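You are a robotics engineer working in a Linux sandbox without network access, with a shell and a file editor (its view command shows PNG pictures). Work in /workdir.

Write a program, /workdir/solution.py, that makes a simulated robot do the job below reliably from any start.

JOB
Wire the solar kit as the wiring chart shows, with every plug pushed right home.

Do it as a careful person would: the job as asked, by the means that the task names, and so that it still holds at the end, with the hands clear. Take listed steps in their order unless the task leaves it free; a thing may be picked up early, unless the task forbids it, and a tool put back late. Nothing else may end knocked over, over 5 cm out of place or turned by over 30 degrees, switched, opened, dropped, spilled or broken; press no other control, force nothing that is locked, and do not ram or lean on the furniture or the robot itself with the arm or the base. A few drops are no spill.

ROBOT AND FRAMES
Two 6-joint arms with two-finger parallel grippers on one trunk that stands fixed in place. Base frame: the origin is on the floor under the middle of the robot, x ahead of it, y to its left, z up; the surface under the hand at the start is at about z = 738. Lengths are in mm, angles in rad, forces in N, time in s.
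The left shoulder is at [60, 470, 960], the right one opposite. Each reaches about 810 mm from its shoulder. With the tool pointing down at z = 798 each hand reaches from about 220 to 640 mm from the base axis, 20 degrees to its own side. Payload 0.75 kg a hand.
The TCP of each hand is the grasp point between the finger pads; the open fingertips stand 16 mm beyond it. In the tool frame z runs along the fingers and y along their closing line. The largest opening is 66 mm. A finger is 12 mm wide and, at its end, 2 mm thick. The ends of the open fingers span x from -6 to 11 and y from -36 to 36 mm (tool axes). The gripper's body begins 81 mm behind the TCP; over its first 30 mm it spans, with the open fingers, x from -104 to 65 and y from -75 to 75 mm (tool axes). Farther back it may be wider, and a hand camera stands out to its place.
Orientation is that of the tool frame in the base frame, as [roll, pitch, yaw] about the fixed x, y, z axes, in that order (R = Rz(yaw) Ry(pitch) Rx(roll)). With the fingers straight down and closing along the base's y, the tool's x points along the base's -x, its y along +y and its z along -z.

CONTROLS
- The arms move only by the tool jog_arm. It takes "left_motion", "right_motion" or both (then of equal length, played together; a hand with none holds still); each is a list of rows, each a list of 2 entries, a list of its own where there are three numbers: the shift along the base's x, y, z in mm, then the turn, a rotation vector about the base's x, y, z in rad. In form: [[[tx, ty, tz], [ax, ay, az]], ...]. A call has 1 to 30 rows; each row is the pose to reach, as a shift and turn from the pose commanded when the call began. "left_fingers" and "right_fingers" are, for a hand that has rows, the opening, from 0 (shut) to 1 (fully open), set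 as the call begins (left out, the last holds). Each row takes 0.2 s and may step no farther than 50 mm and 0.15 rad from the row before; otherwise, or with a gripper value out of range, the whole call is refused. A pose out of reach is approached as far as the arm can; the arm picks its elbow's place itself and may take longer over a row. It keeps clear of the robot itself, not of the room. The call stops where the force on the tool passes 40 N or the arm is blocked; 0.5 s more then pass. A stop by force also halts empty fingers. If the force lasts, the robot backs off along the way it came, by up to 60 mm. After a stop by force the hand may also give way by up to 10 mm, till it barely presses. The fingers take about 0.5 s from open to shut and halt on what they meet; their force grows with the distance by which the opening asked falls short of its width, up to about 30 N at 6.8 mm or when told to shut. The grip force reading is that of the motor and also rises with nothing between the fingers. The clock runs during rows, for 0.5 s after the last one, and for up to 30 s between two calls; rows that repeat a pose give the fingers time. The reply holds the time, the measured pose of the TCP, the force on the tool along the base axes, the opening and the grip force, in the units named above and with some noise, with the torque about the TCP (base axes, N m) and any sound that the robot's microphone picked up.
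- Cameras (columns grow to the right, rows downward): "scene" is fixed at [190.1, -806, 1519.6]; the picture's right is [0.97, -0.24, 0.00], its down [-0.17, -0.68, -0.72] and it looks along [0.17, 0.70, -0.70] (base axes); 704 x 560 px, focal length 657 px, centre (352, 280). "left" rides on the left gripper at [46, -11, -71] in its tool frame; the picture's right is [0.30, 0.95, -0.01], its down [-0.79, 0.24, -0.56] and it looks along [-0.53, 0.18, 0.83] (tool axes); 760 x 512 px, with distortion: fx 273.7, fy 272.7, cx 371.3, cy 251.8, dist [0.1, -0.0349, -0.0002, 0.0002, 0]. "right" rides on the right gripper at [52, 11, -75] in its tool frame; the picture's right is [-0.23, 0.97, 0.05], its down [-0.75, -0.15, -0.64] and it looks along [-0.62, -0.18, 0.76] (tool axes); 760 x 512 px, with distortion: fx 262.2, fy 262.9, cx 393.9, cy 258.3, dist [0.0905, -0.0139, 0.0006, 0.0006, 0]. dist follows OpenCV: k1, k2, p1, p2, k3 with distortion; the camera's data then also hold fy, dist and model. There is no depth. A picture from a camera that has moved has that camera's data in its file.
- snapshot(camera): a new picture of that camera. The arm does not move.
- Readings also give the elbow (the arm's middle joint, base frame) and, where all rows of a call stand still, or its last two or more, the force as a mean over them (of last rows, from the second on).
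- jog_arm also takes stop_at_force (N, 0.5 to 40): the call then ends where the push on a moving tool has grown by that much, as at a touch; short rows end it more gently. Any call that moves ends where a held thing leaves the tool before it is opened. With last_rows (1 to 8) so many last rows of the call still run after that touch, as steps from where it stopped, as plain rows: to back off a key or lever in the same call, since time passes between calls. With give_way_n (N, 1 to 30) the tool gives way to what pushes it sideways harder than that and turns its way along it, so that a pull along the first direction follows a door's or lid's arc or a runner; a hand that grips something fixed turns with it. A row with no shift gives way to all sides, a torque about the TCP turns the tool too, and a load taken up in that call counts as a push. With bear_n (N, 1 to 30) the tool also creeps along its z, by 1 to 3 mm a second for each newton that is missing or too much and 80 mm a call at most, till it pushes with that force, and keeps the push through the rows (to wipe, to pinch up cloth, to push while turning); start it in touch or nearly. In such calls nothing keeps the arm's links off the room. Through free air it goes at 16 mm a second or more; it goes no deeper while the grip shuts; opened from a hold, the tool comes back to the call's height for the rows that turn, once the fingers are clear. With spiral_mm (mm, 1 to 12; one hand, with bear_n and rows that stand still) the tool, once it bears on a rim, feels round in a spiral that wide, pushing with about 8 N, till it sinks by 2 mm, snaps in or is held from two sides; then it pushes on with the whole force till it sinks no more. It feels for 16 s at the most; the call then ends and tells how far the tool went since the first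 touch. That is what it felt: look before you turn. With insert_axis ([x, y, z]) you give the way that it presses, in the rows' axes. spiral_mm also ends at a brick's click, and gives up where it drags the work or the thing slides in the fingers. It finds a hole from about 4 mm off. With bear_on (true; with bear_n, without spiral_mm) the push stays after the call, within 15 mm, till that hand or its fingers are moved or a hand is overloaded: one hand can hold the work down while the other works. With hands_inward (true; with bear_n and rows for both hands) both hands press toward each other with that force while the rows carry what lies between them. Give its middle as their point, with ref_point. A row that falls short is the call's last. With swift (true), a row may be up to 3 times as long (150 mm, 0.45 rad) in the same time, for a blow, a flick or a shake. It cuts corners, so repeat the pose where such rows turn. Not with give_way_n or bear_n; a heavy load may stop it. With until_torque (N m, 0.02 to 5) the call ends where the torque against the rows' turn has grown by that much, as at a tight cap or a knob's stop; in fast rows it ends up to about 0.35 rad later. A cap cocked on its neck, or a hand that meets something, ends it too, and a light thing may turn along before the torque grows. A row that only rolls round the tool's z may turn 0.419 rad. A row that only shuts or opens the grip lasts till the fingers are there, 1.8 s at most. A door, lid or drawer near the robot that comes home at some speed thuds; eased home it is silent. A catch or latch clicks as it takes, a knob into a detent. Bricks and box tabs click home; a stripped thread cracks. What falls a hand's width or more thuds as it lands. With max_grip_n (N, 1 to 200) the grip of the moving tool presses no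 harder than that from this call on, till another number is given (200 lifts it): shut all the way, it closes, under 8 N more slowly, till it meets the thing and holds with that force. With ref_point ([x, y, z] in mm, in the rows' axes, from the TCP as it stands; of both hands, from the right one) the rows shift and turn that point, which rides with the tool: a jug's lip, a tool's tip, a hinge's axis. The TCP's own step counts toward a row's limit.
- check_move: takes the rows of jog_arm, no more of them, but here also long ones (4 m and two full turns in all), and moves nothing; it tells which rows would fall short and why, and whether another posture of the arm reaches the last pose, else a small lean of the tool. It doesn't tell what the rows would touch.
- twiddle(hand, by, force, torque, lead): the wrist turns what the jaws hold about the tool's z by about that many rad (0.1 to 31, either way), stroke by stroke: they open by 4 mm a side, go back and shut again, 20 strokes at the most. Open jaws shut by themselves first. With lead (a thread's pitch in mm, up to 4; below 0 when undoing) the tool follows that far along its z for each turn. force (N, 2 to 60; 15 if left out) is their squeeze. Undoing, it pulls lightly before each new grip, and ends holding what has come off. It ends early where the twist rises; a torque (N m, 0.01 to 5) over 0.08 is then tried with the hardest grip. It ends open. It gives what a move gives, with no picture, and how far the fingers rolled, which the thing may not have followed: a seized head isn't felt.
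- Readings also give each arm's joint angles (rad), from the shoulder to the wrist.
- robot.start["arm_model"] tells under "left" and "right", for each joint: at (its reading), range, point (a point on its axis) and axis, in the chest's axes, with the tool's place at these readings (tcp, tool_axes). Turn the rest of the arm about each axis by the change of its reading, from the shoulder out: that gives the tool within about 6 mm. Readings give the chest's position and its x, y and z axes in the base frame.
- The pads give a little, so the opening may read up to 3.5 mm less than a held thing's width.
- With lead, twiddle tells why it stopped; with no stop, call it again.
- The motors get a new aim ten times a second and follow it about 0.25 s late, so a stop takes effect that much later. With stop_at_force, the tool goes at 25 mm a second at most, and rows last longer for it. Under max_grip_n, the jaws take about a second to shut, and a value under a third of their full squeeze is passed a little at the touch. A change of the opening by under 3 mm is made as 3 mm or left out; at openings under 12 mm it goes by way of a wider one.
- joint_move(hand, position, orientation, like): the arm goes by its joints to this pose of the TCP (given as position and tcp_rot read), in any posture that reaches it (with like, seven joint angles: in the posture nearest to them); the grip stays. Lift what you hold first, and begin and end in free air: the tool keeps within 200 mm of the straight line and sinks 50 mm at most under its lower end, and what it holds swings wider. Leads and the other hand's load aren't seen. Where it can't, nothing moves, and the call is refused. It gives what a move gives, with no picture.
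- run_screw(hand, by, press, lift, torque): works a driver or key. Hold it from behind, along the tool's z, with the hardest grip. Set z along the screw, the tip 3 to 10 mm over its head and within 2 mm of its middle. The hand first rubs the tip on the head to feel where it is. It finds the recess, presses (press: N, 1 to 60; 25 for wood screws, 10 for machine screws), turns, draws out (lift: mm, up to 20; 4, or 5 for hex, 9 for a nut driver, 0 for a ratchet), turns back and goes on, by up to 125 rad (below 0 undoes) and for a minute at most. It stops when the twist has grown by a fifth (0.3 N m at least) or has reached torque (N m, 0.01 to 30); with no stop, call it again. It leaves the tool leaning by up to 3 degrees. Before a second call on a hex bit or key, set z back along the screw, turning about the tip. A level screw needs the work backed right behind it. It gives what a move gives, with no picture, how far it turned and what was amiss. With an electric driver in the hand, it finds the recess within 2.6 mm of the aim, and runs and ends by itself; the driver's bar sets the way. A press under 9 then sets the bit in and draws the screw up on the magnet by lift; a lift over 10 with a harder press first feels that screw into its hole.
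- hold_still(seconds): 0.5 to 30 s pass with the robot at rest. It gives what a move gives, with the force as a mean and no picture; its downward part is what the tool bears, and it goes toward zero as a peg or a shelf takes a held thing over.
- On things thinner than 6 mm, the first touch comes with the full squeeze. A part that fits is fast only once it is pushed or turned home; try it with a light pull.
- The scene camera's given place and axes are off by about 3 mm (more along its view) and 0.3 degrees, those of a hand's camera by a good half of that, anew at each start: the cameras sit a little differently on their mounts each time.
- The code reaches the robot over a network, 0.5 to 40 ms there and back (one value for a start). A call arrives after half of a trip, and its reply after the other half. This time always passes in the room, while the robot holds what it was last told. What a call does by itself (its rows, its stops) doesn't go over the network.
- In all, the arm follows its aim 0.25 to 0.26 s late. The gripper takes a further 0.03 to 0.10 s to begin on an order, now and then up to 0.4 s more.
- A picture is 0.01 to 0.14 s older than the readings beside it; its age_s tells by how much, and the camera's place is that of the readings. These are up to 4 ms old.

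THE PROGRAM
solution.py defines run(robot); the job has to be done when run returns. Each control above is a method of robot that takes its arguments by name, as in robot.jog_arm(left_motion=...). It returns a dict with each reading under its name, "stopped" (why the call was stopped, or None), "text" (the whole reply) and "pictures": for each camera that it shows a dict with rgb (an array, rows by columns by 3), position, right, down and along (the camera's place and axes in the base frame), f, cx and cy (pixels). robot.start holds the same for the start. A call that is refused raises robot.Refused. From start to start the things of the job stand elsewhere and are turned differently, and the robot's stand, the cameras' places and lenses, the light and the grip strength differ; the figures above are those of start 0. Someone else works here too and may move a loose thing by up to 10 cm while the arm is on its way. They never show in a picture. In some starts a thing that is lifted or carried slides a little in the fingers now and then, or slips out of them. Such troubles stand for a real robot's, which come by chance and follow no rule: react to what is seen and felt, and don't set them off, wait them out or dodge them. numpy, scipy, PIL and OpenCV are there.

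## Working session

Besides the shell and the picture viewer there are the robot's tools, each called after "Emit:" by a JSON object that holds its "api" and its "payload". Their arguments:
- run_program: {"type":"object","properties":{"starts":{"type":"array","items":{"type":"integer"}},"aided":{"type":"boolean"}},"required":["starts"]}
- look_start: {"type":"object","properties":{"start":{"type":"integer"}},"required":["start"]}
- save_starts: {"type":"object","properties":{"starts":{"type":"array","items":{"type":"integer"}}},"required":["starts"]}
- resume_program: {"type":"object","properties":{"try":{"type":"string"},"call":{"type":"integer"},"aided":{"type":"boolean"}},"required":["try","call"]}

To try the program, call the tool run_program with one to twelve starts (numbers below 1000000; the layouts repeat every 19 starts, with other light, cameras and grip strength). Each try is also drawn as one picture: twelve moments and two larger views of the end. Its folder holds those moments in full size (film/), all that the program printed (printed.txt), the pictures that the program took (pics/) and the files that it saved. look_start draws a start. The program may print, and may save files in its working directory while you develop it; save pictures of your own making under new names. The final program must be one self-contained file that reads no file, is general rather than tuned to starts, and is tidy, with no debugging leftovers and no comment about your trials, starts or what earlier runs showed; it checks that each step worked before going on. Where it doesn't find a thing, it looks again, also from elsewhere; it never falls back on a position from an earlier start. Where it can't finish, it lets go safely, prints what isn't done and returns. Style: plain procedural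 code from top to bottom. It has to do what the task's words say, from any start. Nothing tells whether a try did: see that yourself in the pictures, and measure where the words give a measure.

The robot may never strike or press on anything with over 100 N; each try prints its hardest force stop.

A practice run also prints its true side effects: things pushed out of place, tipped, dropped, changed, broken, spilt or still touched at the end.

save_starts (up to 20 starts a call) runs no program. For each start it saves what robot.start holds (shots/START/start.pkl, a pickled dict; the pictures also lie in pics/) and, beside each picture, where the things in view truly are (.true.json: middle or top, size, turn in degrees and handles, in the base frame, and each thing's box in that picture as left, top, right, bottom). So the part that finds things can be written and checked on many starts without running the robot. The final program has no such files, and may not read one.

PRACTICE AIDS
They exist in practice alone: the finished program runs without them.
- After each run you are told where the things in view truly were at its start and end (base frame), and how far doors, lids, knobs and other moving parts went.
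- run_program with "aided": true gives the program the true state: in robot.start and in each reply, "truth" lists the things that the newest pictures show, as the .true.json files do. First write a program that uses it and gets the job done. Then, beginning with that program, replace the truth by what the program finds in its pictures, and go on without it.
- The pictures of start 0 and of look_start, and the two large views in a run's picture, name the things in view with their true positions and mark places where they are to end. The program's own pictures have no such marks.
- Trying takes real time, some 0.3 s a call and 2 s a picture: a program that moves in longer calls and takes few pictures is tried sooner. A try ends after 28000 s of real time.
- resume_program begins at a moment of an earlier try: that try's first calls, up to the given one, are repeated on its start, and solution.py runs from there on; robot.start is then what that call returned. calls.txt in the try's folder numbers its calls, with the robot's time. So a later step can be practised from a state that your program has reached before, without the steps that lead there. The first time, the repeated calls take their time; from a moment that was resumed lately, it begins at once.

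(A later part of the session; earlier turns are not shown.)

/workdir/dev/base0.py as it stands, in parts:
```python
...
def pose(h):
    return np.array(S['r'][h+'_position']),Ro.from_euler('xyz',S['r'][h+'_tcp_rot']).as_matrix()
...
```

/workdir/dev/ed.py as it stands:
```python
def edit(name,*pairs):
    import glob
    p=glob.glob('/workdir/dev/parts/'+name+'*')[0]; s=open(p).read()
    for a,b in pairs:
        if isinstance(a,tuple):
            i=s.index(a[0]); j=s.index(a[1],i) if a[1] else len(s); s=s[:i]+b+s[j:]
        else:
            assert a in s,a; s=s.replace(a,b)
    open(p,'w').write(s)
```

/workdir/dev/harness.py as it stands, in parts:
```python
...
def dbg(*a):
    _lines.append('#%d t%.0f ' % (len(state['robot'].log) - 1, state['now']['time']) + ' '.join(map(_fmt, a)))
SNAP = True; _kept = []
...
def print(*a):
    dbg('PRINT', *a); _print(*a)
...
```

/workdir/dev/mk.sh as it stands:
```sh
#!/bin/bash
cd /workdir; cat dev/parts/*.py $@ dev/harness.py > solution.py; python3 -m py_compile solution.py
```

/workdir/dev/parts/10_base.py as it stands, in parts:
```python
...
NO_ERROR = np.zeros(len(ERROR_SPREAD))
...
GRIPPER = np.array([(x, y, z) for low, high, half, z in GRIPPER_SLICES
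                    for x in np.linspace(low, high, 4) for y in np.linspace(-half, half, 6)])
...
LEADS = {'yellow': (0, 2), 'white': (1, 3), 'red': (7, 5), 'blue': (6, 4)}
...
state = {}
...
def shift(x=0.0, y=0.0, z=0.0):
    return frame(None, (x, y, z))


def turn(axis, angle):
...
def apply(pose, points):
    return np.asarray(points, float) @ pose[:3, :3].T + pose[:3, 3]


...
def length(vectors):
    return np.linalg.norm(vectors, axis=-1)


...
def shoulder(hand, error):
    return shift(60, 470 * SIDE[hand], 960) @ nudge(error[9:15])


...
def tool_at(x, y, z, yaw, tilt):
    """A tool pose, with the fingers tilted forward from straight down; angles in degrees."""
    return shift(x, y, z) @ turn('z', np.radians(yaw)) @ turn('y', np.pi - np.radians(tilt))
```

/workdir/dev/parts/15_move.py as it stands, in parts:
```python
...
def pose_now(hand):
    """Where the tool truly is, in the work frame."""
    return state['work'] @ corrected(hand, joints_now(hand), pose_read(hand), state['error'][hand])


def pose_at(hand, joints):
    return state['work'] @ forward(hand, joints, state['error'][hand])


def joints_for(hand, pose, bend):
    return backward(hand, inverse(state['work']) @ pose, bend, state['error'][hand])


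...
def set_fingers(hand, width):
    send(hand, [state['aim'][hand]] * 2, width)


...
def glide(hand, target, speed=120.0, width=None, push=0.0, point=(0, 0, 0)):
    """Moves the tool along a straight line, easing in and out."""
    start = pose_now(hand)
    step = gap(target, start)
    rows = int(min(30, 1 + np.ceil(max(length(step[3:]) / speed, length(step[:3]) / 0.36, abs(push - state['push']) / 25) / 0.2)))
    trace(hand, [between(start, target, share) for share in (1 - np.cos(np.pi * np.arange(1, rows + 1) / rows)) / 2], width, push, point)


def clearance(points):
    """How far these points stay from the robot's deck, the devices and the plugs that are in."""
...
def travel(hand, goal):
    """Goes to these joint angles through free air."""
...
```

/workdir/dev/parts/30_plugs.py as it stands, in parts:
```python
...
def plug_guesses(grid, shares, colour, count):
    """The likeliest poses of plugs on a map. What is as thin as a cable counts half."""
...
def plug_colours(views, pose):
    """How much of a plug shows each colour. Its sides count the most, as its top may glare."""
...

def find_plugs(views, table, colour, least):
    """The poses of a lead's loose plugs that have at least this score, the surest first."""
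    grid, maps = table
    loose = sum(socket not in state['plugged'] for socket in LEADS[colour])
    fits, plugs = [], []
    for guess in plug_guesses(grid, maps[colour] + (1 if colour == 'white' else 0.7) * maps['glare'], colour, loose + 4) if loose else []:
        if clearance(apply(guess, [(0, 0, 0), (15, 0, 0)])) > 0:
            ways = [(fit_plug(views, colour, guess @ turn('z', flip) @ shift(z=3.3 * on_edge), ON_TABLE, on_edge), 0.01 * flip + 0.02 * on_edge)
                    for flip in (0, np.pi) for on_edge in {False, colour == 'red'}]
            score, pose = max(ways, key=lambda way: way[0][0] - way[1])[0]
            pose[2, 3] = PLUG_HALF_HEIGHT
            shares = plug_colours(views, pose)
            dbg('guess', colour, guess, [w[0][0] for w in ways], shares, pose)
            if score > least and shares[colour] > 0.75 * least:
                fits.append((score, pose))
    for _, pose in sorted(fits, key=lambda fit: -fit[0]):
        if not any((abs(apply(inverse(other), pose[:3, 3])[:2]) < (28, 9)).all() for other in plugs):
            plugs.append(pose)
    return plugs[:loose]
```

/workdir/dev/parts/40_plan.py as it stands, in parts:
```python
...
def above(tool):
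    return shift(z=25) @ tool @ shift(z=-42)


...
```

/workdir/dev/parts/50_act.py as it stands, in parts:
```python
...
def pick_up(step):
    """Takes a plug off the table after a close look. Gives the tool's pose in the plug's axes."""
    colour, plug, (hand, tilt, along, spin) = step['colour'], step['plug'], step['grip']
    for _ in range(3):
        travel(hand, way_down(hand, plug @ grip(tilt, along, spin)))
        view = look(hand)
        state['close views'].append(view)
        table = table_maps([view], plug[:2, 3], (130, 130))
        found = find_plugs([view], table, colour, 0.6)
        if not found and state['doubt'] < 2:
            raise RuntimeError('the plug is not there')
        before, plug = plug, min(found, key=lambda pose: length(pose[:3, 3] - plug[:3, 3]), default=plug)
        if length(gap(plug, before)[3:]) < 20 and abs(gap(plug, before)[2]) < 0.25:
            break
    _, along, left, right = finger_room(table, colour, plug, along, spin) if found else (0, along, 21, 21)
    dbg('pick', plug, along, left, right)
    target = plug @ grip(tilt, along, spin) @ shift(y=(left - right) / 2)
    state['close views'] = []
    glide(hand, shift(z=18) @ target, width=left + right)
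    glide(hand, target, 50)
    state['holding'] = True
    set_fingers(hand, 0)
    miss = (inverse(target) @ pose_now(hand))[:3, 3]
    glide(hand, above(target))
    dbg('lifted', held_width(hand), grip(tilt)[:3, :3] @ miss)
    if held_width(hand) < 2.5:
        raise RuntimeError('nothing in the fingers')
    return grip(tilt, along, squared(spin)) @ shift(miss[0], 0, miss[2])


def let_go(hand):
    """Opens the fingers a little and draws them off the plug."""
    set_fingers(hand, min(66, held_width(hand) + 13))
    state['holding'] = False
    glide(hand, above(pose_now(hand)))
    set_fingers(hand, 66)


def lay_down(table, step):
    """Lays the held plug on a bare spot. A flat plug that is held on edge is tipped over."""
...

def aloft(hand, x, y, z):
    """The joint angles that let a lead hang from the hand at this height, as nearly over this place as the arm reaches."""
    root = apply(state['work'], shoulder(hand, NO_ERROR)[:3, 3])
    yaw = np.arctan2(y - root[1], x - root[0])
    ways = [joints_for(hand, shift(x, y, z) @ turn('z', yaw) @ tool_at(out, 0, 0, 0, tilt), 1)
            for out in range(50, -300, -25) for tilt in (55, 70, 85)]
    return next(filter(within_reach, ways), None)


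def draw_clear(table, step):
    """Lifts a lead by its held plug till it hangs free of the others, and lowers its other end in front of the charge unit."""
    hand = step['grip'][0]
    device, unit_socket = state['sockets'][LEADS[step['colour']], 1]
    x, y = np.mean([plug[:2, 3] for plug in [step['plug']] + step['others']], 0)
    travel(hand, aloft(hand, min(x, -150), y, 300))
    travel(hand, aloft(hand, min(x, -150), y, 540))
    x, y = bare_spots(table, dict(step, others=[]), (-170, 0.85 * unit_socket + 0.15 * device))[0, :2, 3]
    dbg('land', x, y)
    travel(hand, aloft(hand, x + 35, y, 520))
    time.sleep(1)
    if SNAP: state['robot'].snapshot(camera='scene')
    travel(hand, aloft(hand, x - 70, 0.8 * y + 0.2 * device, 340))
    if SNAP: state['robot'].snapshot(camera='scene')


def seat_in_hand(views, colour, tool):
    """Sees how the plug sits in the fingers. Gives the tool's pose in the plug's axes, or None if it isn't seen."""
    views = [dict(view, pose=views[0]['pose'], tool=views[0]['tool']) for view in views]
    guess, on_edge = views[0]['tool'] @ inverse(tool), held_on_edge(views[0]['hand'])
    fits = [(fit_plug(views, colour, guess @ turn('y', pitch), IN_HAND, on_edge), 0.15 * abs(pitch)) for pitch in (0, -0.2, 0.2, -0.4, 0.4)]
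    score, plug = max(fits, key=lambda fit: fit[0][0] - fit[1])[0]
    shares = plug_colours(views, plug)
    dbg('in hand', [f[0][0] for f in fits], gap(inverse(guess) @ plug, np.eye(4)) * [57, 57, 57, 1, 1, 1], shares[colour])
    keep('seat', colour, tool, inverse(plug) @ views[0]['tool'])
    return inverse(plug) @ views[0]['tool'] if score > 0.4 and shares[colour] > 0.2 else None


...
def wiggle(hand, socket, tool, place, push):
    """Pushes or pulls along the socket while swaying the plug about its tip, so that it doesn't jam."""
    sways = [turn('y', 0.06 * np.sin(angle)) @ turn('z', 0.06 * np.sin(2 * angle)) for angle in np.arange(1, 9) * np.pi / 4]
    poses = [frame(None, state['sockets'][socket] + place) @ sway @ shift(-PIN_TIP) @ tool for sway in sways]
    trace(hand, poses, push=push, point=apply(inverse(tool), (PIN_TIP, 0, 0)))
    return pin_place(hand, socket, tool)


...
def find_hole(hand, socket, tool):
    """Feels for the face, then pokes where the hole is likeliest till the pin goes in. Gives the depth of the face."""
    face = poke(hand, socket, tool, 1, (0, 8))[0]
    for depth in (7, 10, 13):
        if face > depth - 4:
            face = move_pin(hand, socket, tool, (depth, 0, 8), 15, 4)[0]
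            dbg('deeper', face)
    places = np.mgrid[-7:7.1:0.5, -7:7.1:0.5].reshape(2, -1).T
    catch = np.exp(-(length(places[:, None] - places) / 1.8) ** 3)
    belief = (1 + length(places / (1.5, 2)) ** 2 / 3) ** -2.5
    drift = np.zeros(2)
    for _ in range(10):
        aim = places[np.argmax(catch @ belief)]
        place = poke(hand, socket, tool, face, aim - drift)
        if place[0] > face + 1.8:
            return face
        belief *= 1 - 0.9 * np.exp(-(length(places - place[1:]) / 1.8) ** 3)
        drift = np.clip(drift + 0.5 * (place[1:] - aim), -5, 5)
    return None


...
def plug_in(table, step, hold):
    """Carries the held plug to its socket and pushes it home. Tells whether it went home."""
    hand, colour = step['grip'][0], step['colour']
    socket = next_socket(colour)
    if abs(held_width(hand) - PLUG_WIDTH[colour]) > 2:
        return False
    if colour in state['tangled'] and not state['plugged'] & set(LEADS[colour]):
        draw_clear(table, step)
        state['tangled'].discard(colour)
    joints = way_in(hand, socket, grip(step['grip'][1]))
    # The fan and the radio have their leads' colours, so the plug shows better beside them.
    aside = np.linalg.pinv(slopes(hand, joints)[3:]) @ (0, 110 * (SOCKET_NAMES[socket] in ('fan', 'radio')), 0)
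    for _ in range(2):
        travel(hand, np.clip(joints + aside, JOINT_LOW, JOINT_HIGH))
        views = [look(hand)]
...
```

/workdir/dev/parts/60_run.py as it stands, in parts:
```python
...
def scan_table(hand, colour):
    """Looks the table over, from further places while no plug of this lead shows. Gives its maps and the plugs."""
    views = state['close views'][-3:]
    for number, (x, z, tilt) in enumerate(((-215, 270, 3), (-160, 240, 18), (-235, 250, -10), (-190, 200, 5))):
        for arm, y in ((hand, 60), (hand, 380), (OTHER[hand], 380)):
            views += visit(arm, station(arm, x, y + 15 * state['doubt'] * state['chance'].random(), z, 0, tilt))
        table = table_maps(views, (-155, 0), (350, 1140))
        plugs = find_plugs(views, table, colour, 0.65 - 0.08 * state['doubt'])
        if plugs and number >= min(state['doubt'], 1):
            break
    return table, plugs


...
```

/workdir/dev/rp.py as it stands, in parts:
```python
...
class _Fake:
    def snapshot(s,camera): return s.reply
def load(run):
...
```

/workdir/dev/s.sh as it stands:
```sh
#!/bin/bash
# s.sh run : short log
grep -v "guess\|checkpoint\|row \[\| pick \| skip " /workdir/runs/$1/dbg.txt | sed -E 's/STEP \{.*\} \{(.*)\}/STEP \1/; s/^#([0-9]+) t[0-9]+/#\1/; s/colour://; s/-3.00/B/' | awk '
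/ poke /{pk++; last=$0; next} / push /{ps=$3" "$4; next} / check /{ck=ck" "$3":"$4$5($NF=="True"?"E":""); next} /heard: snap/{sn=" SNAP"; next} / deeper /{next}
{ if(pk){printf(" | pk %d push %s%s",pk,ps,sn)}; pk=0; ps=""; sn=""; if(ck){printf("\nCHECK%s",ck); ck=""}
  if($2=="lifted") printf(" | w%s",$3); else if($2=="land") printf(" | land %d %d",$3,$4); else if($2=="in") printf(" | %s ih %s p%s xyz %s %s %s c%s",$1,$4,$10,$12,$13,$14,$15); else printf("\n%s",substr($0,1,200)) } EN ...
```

View /workdir/v/a.jpg

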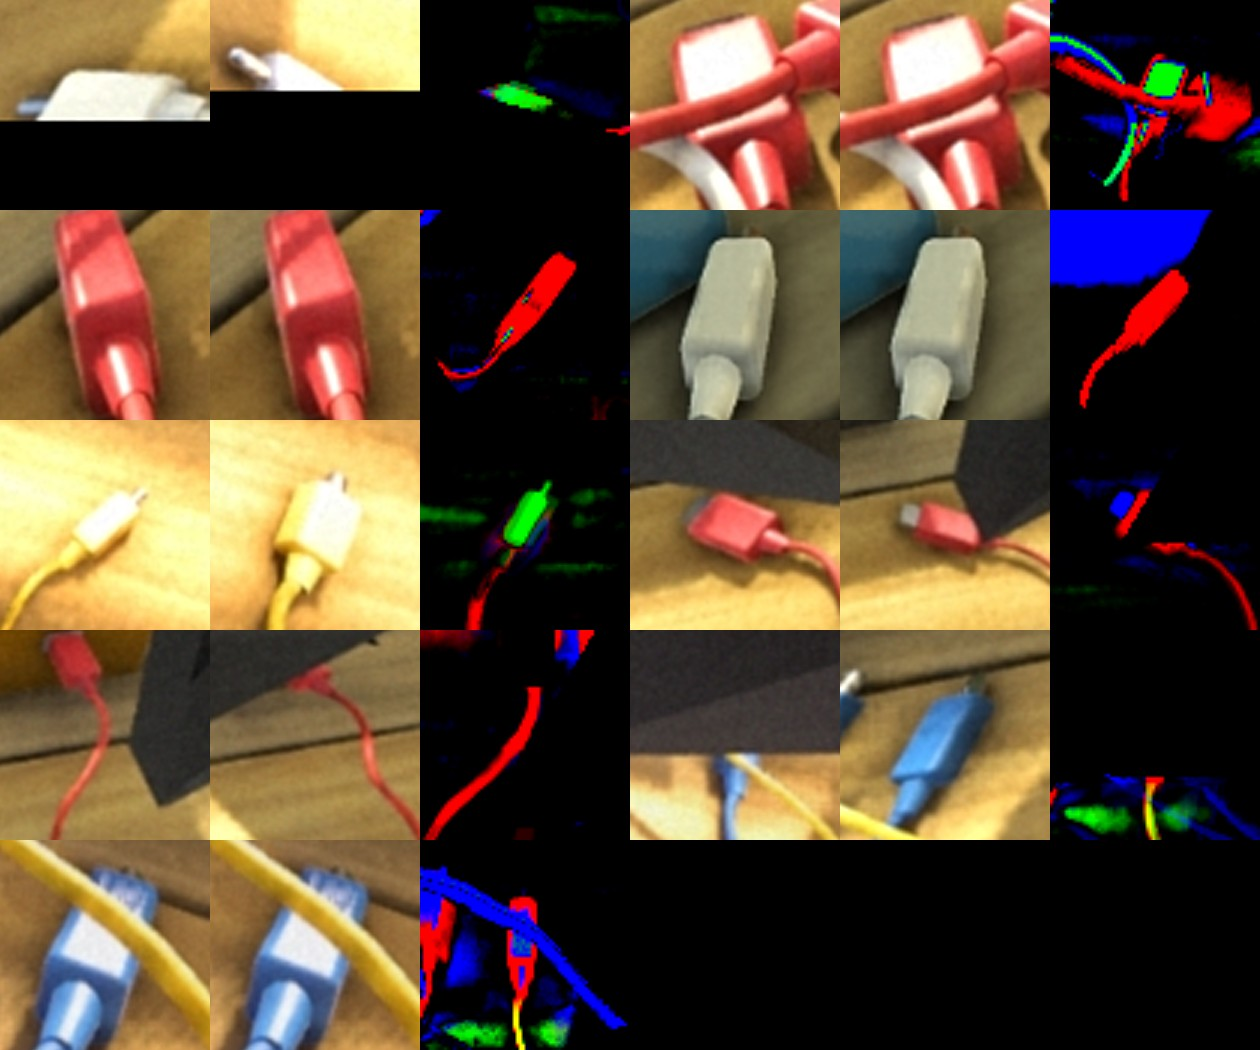

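```bash
cd /workdir && python3 - <<'E'
exec(open('dev/ed.py').read())
edit('30',('def find_plugs(views, table, colour, least):','def find_plugs(views, table, colour, least, known=()):'),
('''    loose = sum(socket not in state['plugged'] for socket in LEADS[colour])
    fits, plugs = [], []
    for guess in plug_guesses(grid, maps[colour] + (1 if colour == 'white' else 0.7) * maps['glare'], colour, loose + 4) if loose else []:
''','''    shares = maps[colour] + (1 if colour == 'white' else 0.7) * maps['glare']
    fits, plugs = [], []
    for guess in plug_guesses(grid, shares, colour, loose_ends(colour) + 4) + list(known):
'''),('return plugs[:loose]','return plugs[:loose_ends(colour)]'),
('''            shares = plug_colours(views, pose)
            dbg('guess', colour, guess, [w[0][0] for w in ways], shares, pose)
            if score > least and shares[colour] > 0.75 * least:
''','''            dbg('guess', colour, guess, [w[0][0] for w in ways], plug_colours(views, pose), pose)
            unmoved = any(length(pose[:3, 3] - other[:3, 3]) < 6 for other in known)
            if score > least - 0.1 * unmoved and plug_colours(views, pose)[colour] > (0.35 if unmoved else 0.75) * least:
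'''),
('def find_plugs(','''def loose_ends(colour):
    return len(set(LEADS[colour]) - state['plugged'])


def find_plugs('''))
edit('50',("find_plugs([view], table, colour, 0.6)","find_plugs([view], table, colour, 0.6, [plug])"),
("not state['plugged'] & set(LEADS[colour])","loose_ends(colour) == 2"))
edit('60',("0.65 - 0.08 * state['doubt']","0.7 - 0.035 * number - 0.06 * state['doubt']"),
("if plugs and number >= min(state['doubt'], 1):","if plugs and (number or len(plugs) == loose_ends(colour) and not state['doubt']):"))
E
grep -E "^#(36[2-9]|37[0-9]|38[0-9]|46[2-9]|4[7-9][0-9]) " runs/022_start0/dbg.txt | grep -v guess | cut -c1-150; cat dev/ih.py
```

```text
#362 t494 in hand [0.82 0.76 0.74 0.62 0.61] [-1.2 0.7 2.0 -0.6 0.5 0.5] 0.82
#365 t498 poke [0.0 8.0] [-1.8 -0.1 8.3] [0.8 0.4 7.8]
#368 t501 poke [0.0 0.0] [-2.0 -0.0 -0.4] [1.5 0.3 -0.1]
#371 t505 poke [-0.6 1.6] [-2.2 -0.6 2.0] [1.3 0.1 1.7]
#374 t508 poke [-1.0 -2.1] [-1.8 -1.6 -0.2] [1.3 -0.5 -0.9]
#377 t511 poke [0.0 -3.1] [-1.5 -0.4 -2.8] [1.4 0.1 -2.2]
#380 t515 poke [-2.3 0.2] [-2.3 -2.8 -0.2] [1.3 -1.2 -1.2]
#383 t518 poke [1.8 0.3] [-1.6 2.8 0.5] [3.6 1.9 0.5]
#384 t520 push 9 [4.6 1.9 0.7] [-6.6 0.7 -2.2]
#385 t520 TEXT [heard: snap]
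#385 t523 push 13 [8.6 1.7 1.4] [-6.0 3.3 -3.7]
#389 t528 checkpoint
#462 t628 in hand [0.80 0.77 0.66 0.62 0.53] [-0.2 -0.7 1.3 0.8 -0.2 -0.1] 0.89
#465 t631 poke [0.0 8.0] [-1.3 -0.8 8.4] [2.2 -1.1 8.1]
#468 t634 poke [0.0 0.0] [-0.7 -1.0 -0.3] [3.2 0.5 1.0]
#471 t638 poke [-0.7 -1.5] [0.1 -2.4 -1.8] [3.1 0.3 -1.4]
#474 t641 poke [-2.2 0.2] [0.7 -2.5 0.5] [3.5 0.3 0.9]
#477 t644 poke [-3.6 -1.0] [0.7 -3.4 -0.4] [2.2 -2.3 -1.6]
#480 t647 poke [-3.0 2.1] [0.7 -3.7 2.7] [2.5 -1.5 1.7]
#483 t651 poke [-0.9 -2.8] [-0.7 -0.8 -1.9] [2.8 -0.2 -1.5]
#486 t654 poke [-0.6 3.0] [-1.1 -2.0 2.7] [2.1 -2.0 2.2]
#489 t657 poke [1.2 3.6] [-0.4 1.6 3.1] [2.2 0.9 3.1]
#492 t660 poke [2.7 -0.7] [-0.8 2.9 -0.4] [4.8 0.9 -0.2]
#493 t663 push 9 [4.2 1.2 -0.2] [-8.4 0.8 -1.4]
#494 t665 push 13 [5.2 1.2 0.3] [-10.6 1.4 -3.3]
#495 t667 push 17 [7.7 1.2 0.1] [-13.0 1.3 -2.1]
#496 t667 TEXT [heard: snap]
#496 t669 push 20 [9.8 0.9 1.0] [-15.1 2.4 -2.4]
# ih.py run : crops of all in-hand pictures
exec(open('/workdir/dev/rp.py').read())
ims=[]
for run in sys.argv[1:]:
  V,T,log=load(run)
  for v in V:
    if v['width']<30:
        im=zoom(v,apply(v['tool'],[8,0,8]),75,2)
        cv2.putText(im,f"{run[9:]} {v['hand'][0]} #{v['call']} w{v['width']}",(3,14),0,.5,(0,255,0),1); ims.append(im)
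if os.path.exists('/workdir/v/a.jpg'): os.remove('/workdir/v/a.jpg')
sheet(ims,6,'/workdir/v/a.jpg')
```

```bash
cd /workdir && python3 - <<'E'
exec(open('dev/ed.py').read())
edit('50',
(('def aloft(','def draw_clear'),''),
('def let_go(hand):','''def aloft(hand, x, y, z, tilts=(55, 70, 85)):
    """The joint angles that hold the tool at this height, as nearly over this place as the arm reaches."""
    root = apply(state['work'], shoulder(hand, NO_ERROR)[:3, 3])
    yaw = np.arctan2(y - root[1], x - root[0])
    ways = [joints_for(hand, shift(x, y, z) @ turn('z', yaw) @ tool_at(out, 0, 0, 0, tilt), 1)
            for out in range(50 * state['holding'], -300, -25) for tilt in tilts]
    return next(filter(within_reach, ways), None)


def let_go(hand):'''),
('''    """Opens the fingers a little and draws them off the plug."""''','''    """Opens the fingers a little, draws them off the plug and points them down, so that no lead stays hooked on them."""'''),
('''    glide(hand, above(pose_now(hand)))
    set_fingers(hand, 66)
''','''    glide(hand, above(pose_now(hand)))
    x, y = pose_now(hand)[:2, 3]
    travel(hand, aloft(hand, min(x, -145), y, 140, (0, 15)))
    set_fingers(hand, 66)
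'''),
('''    travel(hand, aloft(hand, min(x, -150), y, 540))''','''    travel(hand, aloft(hand, min(x, -150), y, 600))'''),
('''    travel(hand, aloft(hand, x + 35, y, 520))
    time.sleep(1)
    if SNAP: state['robot'].snapshot(camera='scene')
''','''    travel(hand, aloft(hand, x + 35, y, 590))
    time.sleep(1.5)
    if SNAP: state['robot'].snapshot(camera='scene')
    travel(hand, aloft(hand, x + 35, y, 510))
'''),
('''    if SNAP: state['robot'].snapshot(camera='scene')


def seat''','''

def seat'''),
('''        if place[0] > face + 1.8:
            return face
''','''        if place[0] > face + 1.8 or place[0] > face + 0.7 and wiggle(hand, socket, tool, place + (1.5, 0, 0), 8)[0] > face + 2.3:
            return face
'''))
E
cat > dev/t34.py <<'E'
exec(open('/workdir/dev/rp.py').read())
V,T,log=load('022_start4')
for h,ys in (('left',(410,250,75,25,-60)),('right',(-410,-250,-75,25,75,150))):
    for y in ys:
        state['holding']=False; q=aloft(h,-145,y,140,(0,15)); P=pose_at(h,q)
        state['holding']=True; Q=[pose_at(h,aloft(h,-150,y,z)) for z in (600,510)]
        print(h,y,P[:3,3].round(),P[2,2].round(2),clearance(apply(P,GRIPPER)).round(),[(p[:2,3].round(),p[2,2].round(2)) for p in Q])
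E
python3 dev/t34.py | sed 's/array//g; s/np.float64//g'; dev/mk.sh
```

```text
left 410 [-145.  410.  140.] -1.0 71.0 [(([-104.,  390.]), (-0.57)), (([-104.,  390.]), (-0.57))]
left 250 [-145.  250.  140.] -1.0 76.0 [(([-115.,  215.]), (-0.57)), (([-115.,  215.]), (-0.57))]
left 75 [-145.   75.  140.] -1.0 114.0 [(([-123.,   33.]), (-0.09)), (([-123.,   33.]), (-0.57))]
left 25 [-145.   25.  140.] -0.97 113.0 [(([-125.,  -19.]), (-0.09)), (([-125.,  -19.]), (-0.34))]
left -60 [-167.  -15.  140.] -0.97 130.0 [(([-161.,  -37.]), (-0.09)), (([-139.,  -83.]), (-0.09))]
right -410 [-145. -410.  140.] -1.0 65.0 [(([-100., -411.]), (-0.57)), (([-100., -411.]), (-0.57))]
right -250 [-145. -250.  140.] -1.0 58.0 [(([-104., -230.]), (-0.57)), (([-104., -230.]), (-0.57))]
right -75 [-145.  -75.  140.] -1.0 116.0 [(([-114.,  -41.]), (-0.34)), (([-114.,  -41.]), (-0.57))]
right 25 [-145.   25.  140.] -1.0 115.0 [(([-119.,   64.]), (-0.09)), (([-119.,   64.]), (-0.57))]
right 75 [-145.   75.  140.] -0.97 114.0 [(([-121.,  115.]), (-0.09)), (([-121.,  115.]), (-0.34))]
right 150 [-158.  129.  140.] -0.97 124.0 [(([-163.,  129.]), (-0.09)), (([-123.,  192.]), (-0.09))]
```

Emit:
{"api": "run_program", "payload": {"starts": [98,100,101,102,103,105,106,110]}}

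```text
start 98: the program ran to its end; ended at 516 s after 370 calls; force stops 0; side effects: none; picture: runs/023_start98/film.png
truly, at the start (base frame, mm): yellow lead middle [295.0, -33.0, 744.0]; yellow plug middle [369.0, 82.0, 747.0], turned -77.0 degrees; yellow plug middle [404.0, -15.0, 747.0], turned -42.0 degrees; white lead middle [367.0, -446.0, 744.0]; white plug middle [322.0, -334.0, 747.0], turned -40.0 degrees; white plug middle [466.0, -338.0, 747.0], turned -19.0 degrees; blue lead middle [351.0, 268.0, 744.0]; blue plug middle [398.0, 214.0, 747.0], turned 175.0 degrees; blue plug middle [389.0, 116.0, 747.0], turned -163.0 degrees; red lead middle [341.0, -219.0, 744.0]; red plug middle [428.0, -135.0, 747.0], turned -55.0 degrees; red plug middle [468.0, -234.0, 747.0], turned -88.0 degrees; wiring chart middle [751.0, -43.0, 877.0], turned -84.0 degrees
truly, at the end (base frame, mm): yellow lead middle [383.0, 121.0, 756.0]; yellow plug middle [455.0, 297.0, 781.0], turned -83.0 degrees; yellow plug middle [493.0, -36.0, 781.0], turned -84.0 degrees; white lead middle [376.0, 1.0, 757.0]; white plug middle [473.0, 138.0, 781.0], turned -84.0 degrees; white plug middle [497.0, -86.0, 782.0], turned -83.0 degrees; blue lead middle [406.0, -260.0, 758.0]; blue plug middle [528.0, -359.0, 782.0], turned 95.0 degrees; red lead middle [440.0, -360.0, 755.0]; red plug middle [546.0, -518.0, 781.0], turned -85.0 degrees
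All eight plugs are home.

start 100: the program ran to its end; ended at 564 s after 402 calls; force stops 0; side effects: none; picture: runs/023_start100/film.png
truly, at the start (base frame, mm): yellow lead middle [273.0, 72.0, 734.0]; yellow plug middle [402.0, 91.0, 738.0], turned -123.0 degrees; yellow plug middle [359.0, -21.0, 738.0], turned -101.0 degrees; white lead middle [266.0, -319.0, 735.0]; white plug middle [347.0, -228.0, 738.0], turned -65.0 degrees; white plug middle [406.0, -327.0, 738.0], turned -79.0 degrees; blue lead middle [252.0, 379.0, 732.0]; blue plug middle [322.0, 332.0, 738.0], turned -161.0 degrees; blue plug middle [313.0, 241.0, 738.0], turned -153.0 degrees; red lead middle [334.0, -210.0, 734.0]; red plug middle [423.0, -86.0, 738.0], turned -72.0 degrees; red plug middle [459.0, -253.0, 738.0], turned -96.0 degrees
truly, at the end (base frame, mm): yellow lead middle [449.0, 211.0, 746.0]; yellow plug middle [552.0, 370.0, 772.0], turned -94.0 degrees; yellow plug middle [524.0, 37.0, 772.0], turned -95.0 degrees; white lead middle [418.0, 110.0, 747.0]; white plug middle [537.0, 211.0, 772.0], turned -95.0 degrees; white plug middle [519.0, -13.0, 772.0], turned -96.0 degrees; blue lead middle [394.0, -160.0, 746.0]; blue plug middle [514.0, -63.0, 772.0], turned -95.0 degrees; blue plug middle [496.0, -287.0, 772.0], turned -95.0 degrees; red lead middle [406.0, -276.0, 746.0]; red plug middle [483.0, -446.0, 772.0], turned -96.0 degrees
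All eight plugs are home.

start 101: the program ran to its end; ended at 1026 s after 717 calls; force stops 0; side effects: none; picture: runs/023_start101/film.png
truly, at the start (base frame, mm): yellow lead middle [329.0, 109.0, 744.0]; yellow plug middle [430.0, 74.0, 748.0], turned -146.0 degrees; yellow plug middle [393.0, 26.0, 748.0], turned -76.0 degrees; white lead middle [322.0, -287.0, 745.0]; white plug middle [446.0, -301.0, 748.0], turned -98.0 degrees; white plug middle [383.0, -373.0, 748.0], turned -139.0 degrees; blue lead middle [327.0, 194.0, 745.0]; blue plug middle [418.0, 264.0, 748.0], turned -106.0 degrees; blue plug middle [443.0, 206.0, 748.0], turned -56.0 degrees; red lead middle [416.0, -165.0, 745.0]; red plug middle [542.0, -134.0, 748.0], turned -98.0 degrees; red plug middle [519.0, -258.0, 748.0], turned -112.0 degrees
truly, at the end (base frame, mm): yellow lead middle [407.0, 225.0, 757.0]; yellow plug middle [478.0, 400.0, 782.0], turned -80.0 degrees; yellow plug middle [523.0, 69.0, 781.0], turned -83.0 degrees; white lead middle [504.0, 56.0, 779.0]; white plug middle [529.0, 20.0, 781.0], turned -171.0 degrees; white plug middle [500.0, 241.0, 782.0], turned -79.0 degrees; blue lead middle [469.0, -118.0, 761.0]; blue plug middle [535.0, -30.0, 782.0], turned -82.0 degrees; blue plug middle [566.0, -253.0, 782.0], turned -112.0 degrees; red lead middle [547.0, -211.0, 764.0]; red plug middle [587.0, -411.0, 782.0], turned -86.0 degrees; red plug middle [543.0, -79.0, 782.0], turned -84.0 degrees
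Trying again: stopped in row 7 (right hand): the held thing left the tool; the commanded pose is now the measured one
Trying again: stopped in row 11 (right hand): the arm was blocked (hand on something outside); the commanded pose is now the measured one
All eight plugs are home.

start 102: the program ran to its end; ended at 524 s after 381 calls; force stops 0; side effects: none; picture: runs/023_start102/film.png
truly, at the start (base frame, mm): yellow lead middle [329.0, 151.0, 740.0]; yellow plug middle [387.0, 185.0, 743.0], turned -100.0 degrees; yellow plug middle [454.0, 202.0, 743.0], turned -29.0 degrees; white lead middle [299.0, -246.0, 739.0]; white plug middle [416.0, -203.0, 743.0], turned -110.0 degrees; white plug middle [411.0, -319.0, 743.0], turned -112.0 degrees; blue lead middle [278.0, 309.0, 740.0]; blue plug middle [396.0, 342.0, 743.0], turned -92.0 degrees; blue plug middle [396.0, 271.0, 743.0], turned -85.0 degrees; red lead middle [388.0, -186.0, 740.0]; red plug middle [443.0, -135.0, 743.0], turned -71.0 degrees; red plug middle [500.0, -120.0, 743.0], turned -34.0 degrees
truly, at the end (base frame, mm): yellow lead middle [373.0, 239.0, 752.0]; yellow plug middle [426.0, 424.0, 777.0], turned -76.0 degrees; yellow plug middle [499.0, 97.0, 777.0], turned -77.0 degrees; white lead middle [382.0, 120.0, 753.0]; white plug middle [460.0, 268.0, 777.0], turned -77.0 degrees; white plug middle [511.0, 48.0, 778.0], turned -77.0 degrees; blue lead middle [437.0, -131.0, 752.0]; blue plug middle [522.0, 0.0, 778.0], turned -77.0 degrees; blue plug middle [572.0, -220.0, 778.0], turned -77.0 degrees; red lead middle [484.0, -235.0, 751.0]; red plug middle [606.0, -375.0, 777.0], turned -79.0 degrees
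All eight plugs are home.

start 103: the program ran to its end; ended at 552 s after 397 calls; force stops 0; side effects: none; picture: runs/023_start103/film.png
truly, at the start (base frame, mm): yellow lead middle [257.0, -59.0, 733.0]; yellow plug middle [371.0, 33.0, 738.0], turned -60.0 degrees; yellow plug middle [366.0, -75.0, 738.0], turned -64.0 degrees; white lead middle [335.0, -465.0, 734.0]; white plug middle [409.0, -447.0, 738.0], turned -113.0 degrees; white plug middle [481.0, -526.0, 738.0], turned -103.0 degrees; blue lead middle [260.0, 186.0, 733.0]; blue plug middle [369.0, 190.0, 738.0], turned -106.0 degrees; blue plug middle [361.0, 85.0, 738.0], turned -118.0 degrees; red lead middle [335.0, -207.0, 734.0]; red plug middle [479.0, -232.0, 738.0], turned -141.0 degrees; red plug middle [389.0, -256.0, 738.0], turned -83.0 degrees
truly, at the end (base frame, mm): yellow lead middle [445.0, 93.0, 751.0]; yellow plug middle [549.0, 253.0, 771.0], turned -91.0 degrees; yellow plug middle [534.0, -81.0, 772.0], turned -92.0 degrees; white lead middle [425.0, -18.0, 748.0]; white plug middle [542.0, 93.0, 772.0], turned -93.0 degrees; white plug middle [531.0, -131.0, 772.0], turned -93.0 degrees; blue lead middle [414.0, -289.0, 746.0]; blue plug middle [529.0, -181.0, 772.0], turned -92.0 degrees; blue plug middle [519.0, -406.0, 772.0], turned -93.0 degrees; red lead middle [427.0, -396.0, 747.0]; red plug middle [525.0, -231.0, 773.0], turned -93.0 degrees; red plug middle [510.0, -564.0, 772.0], turned -97.0 degrees
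All eight plugs are home.

start 105: the program ran to its end; ended at 905 s after 662 calls; force stops 1, the hardest at 42 N; side effects: none; picture: runs/023_start105/film.png
truly, at the start (base frame, mm): yellow lead middle [295.0, 91.0, 736.0]; yellow plug middle [371.0, 142.0, 739.0], turned -106.0 degrees; yellow plug middle [431.0, 87.0, 739.0], turned -64.0 degrees; white lead middle [420.0, -298.0, 737.0]; white plug middle [548.0, -288.0, 739.0], turned -106.0 degrees; white plug middle [516.0, -381.0, 739.0], turned -109.0 degrees; blue lead middle [321.0, 311.0, 736.0]; blue plug middle [402.0, 464.0, 739.0], turned -19.0 degrees; blue plug middle [417.0, 297.0, 739.0], turned -52.0 degrees; red lead middle [398.0, -133.0, 736.0]; red plug middle [525.0, -119.0, 739.0], turned -107.0 degrees; red plug middle [491.0, -208.0, 740.0], turned -95.0 degrees
truly, at the end (base frame, mm): yellow lead middle [386.0, 244.0, 754.0]; yellow plug middle [435.0, 444.0, 773.0], turned -76.0 degrees; yellow plug middle [509.0, 118.0, 773.0], turned -78.0 degrees; white lead middle [432.0, 187.0, 763.0]; white plug middle [520.0, 69.0, 773.0], turned -80.0 degrees; white plug middle [470.0, 288.0, 773.0], turned -77.0 degrees; blue lead middle [443.0, -98.0, 756.0]; blue plug middle [530.0, 20.0, 773.0], turned -78.0 degrees; blue plug middle [580.0, -200.0, 773.0], turned -78.0 degrees; red lead middle [518.0, -178.0, 783.0]; red plug middle [614.0, -355.0, 773.0], turned -81.0 degrees; red plug middle [540.0, -31.0, 774.0], turned 106.0 degrees
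Trying again: out of reach
Trying again: the plug is not there
Trying again: no white plug to take
Trying again: stopped in row 11 (left hand): the arm was blocked; the commanded pose is now the measured one
Trying again: out of reach
Trying again: no white plug to take
Trying again: the hand is held back
All eight plugs are home.

start 106: the program ran to its end; ended at 536 s after 383 calls; force stops 0; side effects: none; picture: runs/023_start106/film.png
truly, at the start (base frame, mm): yellow lead middle [365.0, 39.0, 735.0]; yellow plug middle [477.0, 120.0, 738.0], turned -53.0 degrees; yellow plug middle [423.0, 62.0, 738.0], turned -3.0 degrees; white lead middle [332.0, -293.0, 735.0]; white plug middle [437.0, -204.0, 738.0], turned -115.0 degrees; white plug middle [452.0, -395.0, 738.0], turned -82.0 degrees; blue lead middle [445.0, 434.0, 735.0]; blue plug middle [503.0, 281.0, 738.0], turned -167.0 degrees; red lead middle [287.0, -206.0, 735.0]; red plug middle [419.0, -85.0, 738.0], turned -49.0 degrees; red plug middle [366.0, -253.0, 738.0], turned -69.0 degrees
truly, at the end (base frame, mm): yellow lead middle [448.0, 209.0, 746.0]; yellow plug middle [548.0, 368.0, 772.0], turned -92.0 degrees; yellow plug middle [530.0, 34.0, 772.0], turned -93.0 degrees; white lead middle [419.0, 96.0, 748.0]; white plug middle [528.0, -16.0, 773.0], turned -93.0 degrees; blue lead middle [406.0, -172.0, 748.0]; blue plug middle [513.0, -291.0, 772.0], turned 87.0 degrees; blue plug middle [524.0, -66.0, 773.0], turned 88.0 degrees; red lead middle [424.0, -280.0, 747.0]; red plug middle [522.0, -116.0, 773.0], turned -93.0 degrees; red plug middle [504.0, -450.0, 772.0], turned -95.0 degrees
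Trying again: out of reach
All eight plugs are home.

start 110: the program ran to its end; ended at 519 s after 374 calls; force stops 0; side effects: none; picture: runs/023_start110/film.png
truly, at the start (base frame, mm): yellow lead middle [310.0, -13.0, 743.0]; yellow plug middle [362.0, 99.0, 744.0], turned -36.0 degrees; yellow plug middle [406.0, 10.0, 745.0], turned -57.0 degrees; white lead middle [340.0, -247.0, 742.0]; white plug middle [507.0, -230.0, 744.0], turned -117.0 degrees; white plug middle [376.0, -383.0, 744.0], turned -137.0 degrees; blue lead middle [363.0, 437.0, 741.0]; blue plug middle [495.0, 392.0, 744.0], turned -103.0 degrees; blue plug middle [425.0, 378.0, 744.0], turned -112.0 degrees; red lead middle [343.0, -107.0, 742.0]; red plug middle [434.0, -91.0, 745.0], turned -119.0 degrees; red plug middle [473.0, -140.0, 744.0], turned -95.0 degrees
truly, at the end (base frame, mm): yellow lead middle [446.0, 238.0, 750.0]; yellow plug middle [518.0, 420.0, 778.0], turned -86.0 degrees; yellow plug middle [533.0, 86.0, 778.0], turned -88.0 degrees; white lead middle [420.0, 154.0, 755.0]; white plug middle [526.0, 261.0, 778.0], turned -87.0 degrees; white plug middle [536.0, 36.0, 778.0], turned 92.0 degrees; blue lead middle [434.0, -126.0, 752.0]; blue plug middle [539.0, -14.0, 778.0], turned -87.0 degrees; blue plug middle [550.0, -239.0, 778.0], turned -87.0 degrees; red lead middle [459.0, -236.0, 752.0]; red plug middle [541.0, -64.0, 778.0], turned -88.0 degrees; red plug middle [557.0, -398.0, 778.0], turned -89.0 degrees
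All eight plugs are home.
```

```bash
cd /workdir; for r in 023_start101 023_start105; do dev/s.sh $r | sed -E 's/; the commanded pose is now the measured one//' | grep -v "TEXT .stopped"; done
```

```text
#65 STEP yellow plug:(-107 92 -64°) grip:[left 45 B 0] | w13.00 | land -180 100 | #81 ih [0.77 p-2.8 xyz 0.8 0.7 -0.2] c0.98 | pk 2 push 13 [8.6 SNAP
#99 STEP yellow plug:(-140 164 -23°) grip:[left 45 B 0] | w13.00 | #109 ih [0.69 p0.6 xyz -0.2 0.6 0.3] c1.00 | pk 2 push 20 [9.9 SNAP
#129 STEP white plug:(-140 -281 -14°) grip:[right 45 B 0] spot:(-140 -20 0°) | w13.00
#146 STEP white plug:(-211 -339 -81°) grip:[right 45 B 0] spot:(-160 20 0°) | w13.00
#163 STEP white plug:(-163 17 37°) grip:[left 45 B -0.40] | w13.20 | land -160 60 | #179 ih [0.56 p3.9 xyz -0.5 1.2 0.9] c1.00 | pk 2 push 20 [10.0 SNAP
#199 STEP white plug:(-204 29 -35°) grip:[left 35 B 0] | w13.00 | #209 ih [0.44 p6.5 xyz 1.0 1.0 0.7] c0.92 | pk 3 push 9 [29.5 | #230 ih [0.45 p2.2 xyz 2.5 1.8 2.7] c1.00 | pk 11 push 20 [8.4
#297 STEP white plug:(-126 -44 -74°) grip:[left 45 B 0] | w12.10 | #307 ih [0.59 p0.3 xyz -2.0 1.0 1.4] c0.92 | pk 2 push 17 [9.6 SNAP
#332 STEP red plug:(-33 -132 -60°) grip:[right 45 B 0.40] | w18.30 | #343 ih [0.54 p2.0 xyz 1.5 0.7 1.3] c1.00 | pk 5 push 20 [12.0 SNAP
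#373 STEP red plug:(-118 28 101°) grip:[right 45 B 0] | w18.00 | #383 ih [0.67 p-12.8 xyz 3.4 0.3 -1.1] c1.00 | pk 2 push 28 [19.2 | #408 ih [0.68 p-9.5 xyz -3.1 -0.7 -6.2] c1.00 | pk 2 push 28 [7.4
#430 TEXT [heard: thud stopped in row 7 (right hand): the held thing left the tool]
#430 PRINT Trying again: stopped in row 7 (right hand): the held thing left the tool
#442 STEP red plug:(-93 -82 42°) grip:[right 45 B -0.40]
#448 TEXT [heard: thud] | w7.40
#449 PRINT Trying again: stopped in row 11 (right hand): the arm was blocked (hand on something outside)
#467 STEP red plug:(-180 -46 90°) grip:[right 45 B 0] | w12.10
#474 TEXT [heard: pop]
CHECK 0:0.88[-1.3 2:0.87[-0.7 1:0.79[-0.6 3:0.82[-0.4 7:0.25[-3.3E 5:0.29[3.1E 6:0.22[-3.1E 4:0.23[4.8E
#504 STEP red plug:(-55 -243 -53°) grip:[right 45 B 0] | w18.00 | #515 ih [0.57 p0.9 xyz 1.3 -0.2 0.8] c1.00 | pk 2 push 17 [8.6 SNAP
#535 STEP red plug:(-119 -42 -60°) grip:[right 30 B 0] | w18.00 | #549 ih [0.64 p-0.8 xyz 0.6 -0.1 0.9] c1.00 | pk 2 push 20 [10.5 SNAP
#575 STEP blue plug:(-84 223 15°) grip:[left 45 B 0] spot:(-160 -20 0°) | w13.00
#599 STEP blue plug:(-78 290 4°) grip:[left 0 -23.00 0.40] spot:(-120 20 0°) | w7.10
#617 STEP blue plug:(-156 -43 -35°) grip:[right 45 B 0] | w12.10 | land -100 -60 | #634 ih [0.65 p-7.6 xyz -1.9 0.6 2.6] c0.97 | pk 2 push 17 [9.7 SNAP
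#654 STEP blue plug:(-83 -30 21°) grip:[right 45 B 0] | w13.00 | #664 ih [0.76 p1.4 xyz -0.9 0.2 0.4] c0.98 | pk 2 push 28 [15.5 | #687 ih [0.71 p1.7 xyz -5.1 -0.4 -0.7] c0.95 | pk 2 push 13 [8.3 SNAP
CHECK 0:0.91[-1.1 2:0.78[-0.3 1:0.78[-0.6 3:0.75[-1.1 7:0.59[-2.3 5:0.74[0.4 6:0.61[-1.1 4:0.72[-1.2
#717 PRINT All eight plugs are home.

#65 STEP yellow plug:(-144 129 -29°) grip:[left 45 B 0] | w13.10 | land -240 120 | #81 ih [0.68 p-2.7 xyz -0.1 0.2 -0.7] c0.95 | pk 2 push 17 [9.9 SNAP
#100 STEP yellow plug:(-212 156 -71°) grip:[left 45 B -0.40] | w13.10 | #110 ih [0.62 p0.3 xyz -0.5 0.2 0.3] c0.93 | pk 2 push 17 [9.1 SNAP
#130 STEP white plug:(-65 -329 -29°) grip:[right 45 B 0] spot:(-140 -20 0°) | w13.10
#153 STEP white plug:(-102 -11 45°) grip:[left 20 B -0.40] spot:(-160 100 0°) | w13.10
#177 STEP white plug:(-159 97 17°) grip:[left 45 B 0] | w13.10 | land -160 40 | #193 ih [0.35 p15.1 xyz -1.9 0.2 2.1] c1.00
#206 STEP white plug:(-136 37 -47°) grip:[left 45 B 0]
#208 PRINT Trying again: out of reach
#221 STEP white plug:(-104 29 -38°) grip:[left 45 B 0] | w12.90 | #231 ih [0.51 p1.5 xyz -1.3 0.3 0.5] c1.00 | pk 2 push 13 [9.6 SNAP
#262 STEP white plug:(-81 212 -77°) grip:[left 45 B 0]
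#264 PRINT Trying again: the plug is not there
#289 STEP 
#289 PRINT Trying again: no white plug to take
CHECK 0:0.78[-0.5 2:0.81[-0.0 1:0.75[-0.2 3:0.32[3.0E 7:0.40[10.0E 5:0.27[-1.6E 6:0.25[-4.3E 4:0.25[4.7E
#322 STEP white plug:(-116 326 128°) grip:[left 30 B -0.40] | w3.70
#329 PRINT Trying again: stopped in row 11 (left hand): the arm was blocked
#348 STEP white plug:(-63 217 -78°) grip:[left 20 B 2.74] spot:(-200 120 0°)
#350 PRINT Trying again: out of reach
CHECK 0:0.79[-0.9 2:0.82[-0.1 1:0.74[-0.3 3:0.33[3.2E 7:0.39[9.8E 5:0.27[-2.1E 6:0.25[-4.7E 4:0.27[5.3E
#389 STEP 
#389 PRINT Trying again: no white plug to take
#414 STEP white plug:(-68 219 -59°) grip:[left 45 B 0] | w12.20 | #424 ih [0.54 p3.4 xyz 2.5 -1.2 2.9] c1.00 | pk 2 push 17 [12.8 SNAP
#450 STEP red plug:(-52 -159 -35°) grip:[right 50 B 0] | w17.90 | #461 ih [0.59 p-0.2 xyz -0.4 -0.1 0.3] c0.92 | pk 2 push 17 [9.4 SNAP
#481 STEP red plug:(-122 -152 51°) grip:[right 45 B 0] | w12.00
#498 STEP red plug:(-201 -163 48°) grip:[right 45 B 0] | w17.90 | #508 ih [0.64 p1.5 xyz 0.5 0.0 0.4] c1.00 | pk 3 push 17 [8.1 SNAP
#536 STEP blue plug:(-66 271 24°) grip:[left 10 -23.00 0.40] spot:(-140 20 0°) | w5.20
#554 STEP blue plug:(-130 15 -17°) grip:[right 45 B 0] | w13.10 | land -180 -60 | #571 ih [0.52 p2.3 xyz -0.1 0.2 1.4] c0.98 | pk 2 push 17 [9.3 SNAP
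#602 STEP blue plug:(-92 -78 25°) grip:[right 45 B -0.40] | w13.10
#609 PRINT Trying again: the hand is held back
#611 TEXT [heard: thud]
#623 STEP blue plug:(-107 -92 1°) grip:[right 45 B 0] | w13.10 | #633 ih [0.65 p-0.2 xyz -0.7 0.3 0.8] c0.82 | pk 2 push 13 [8.0 SNAP
CHECK 0:0.84[-1.3 2:0.79[-0.1 1:0.78[-0.9 3:0.84[0.5 7:0.73[-0.9 5:0.76[-0.6 6:0.59[-0.3 4:0.84[-0.6
#662 PRINT All eight plugs are home.
```

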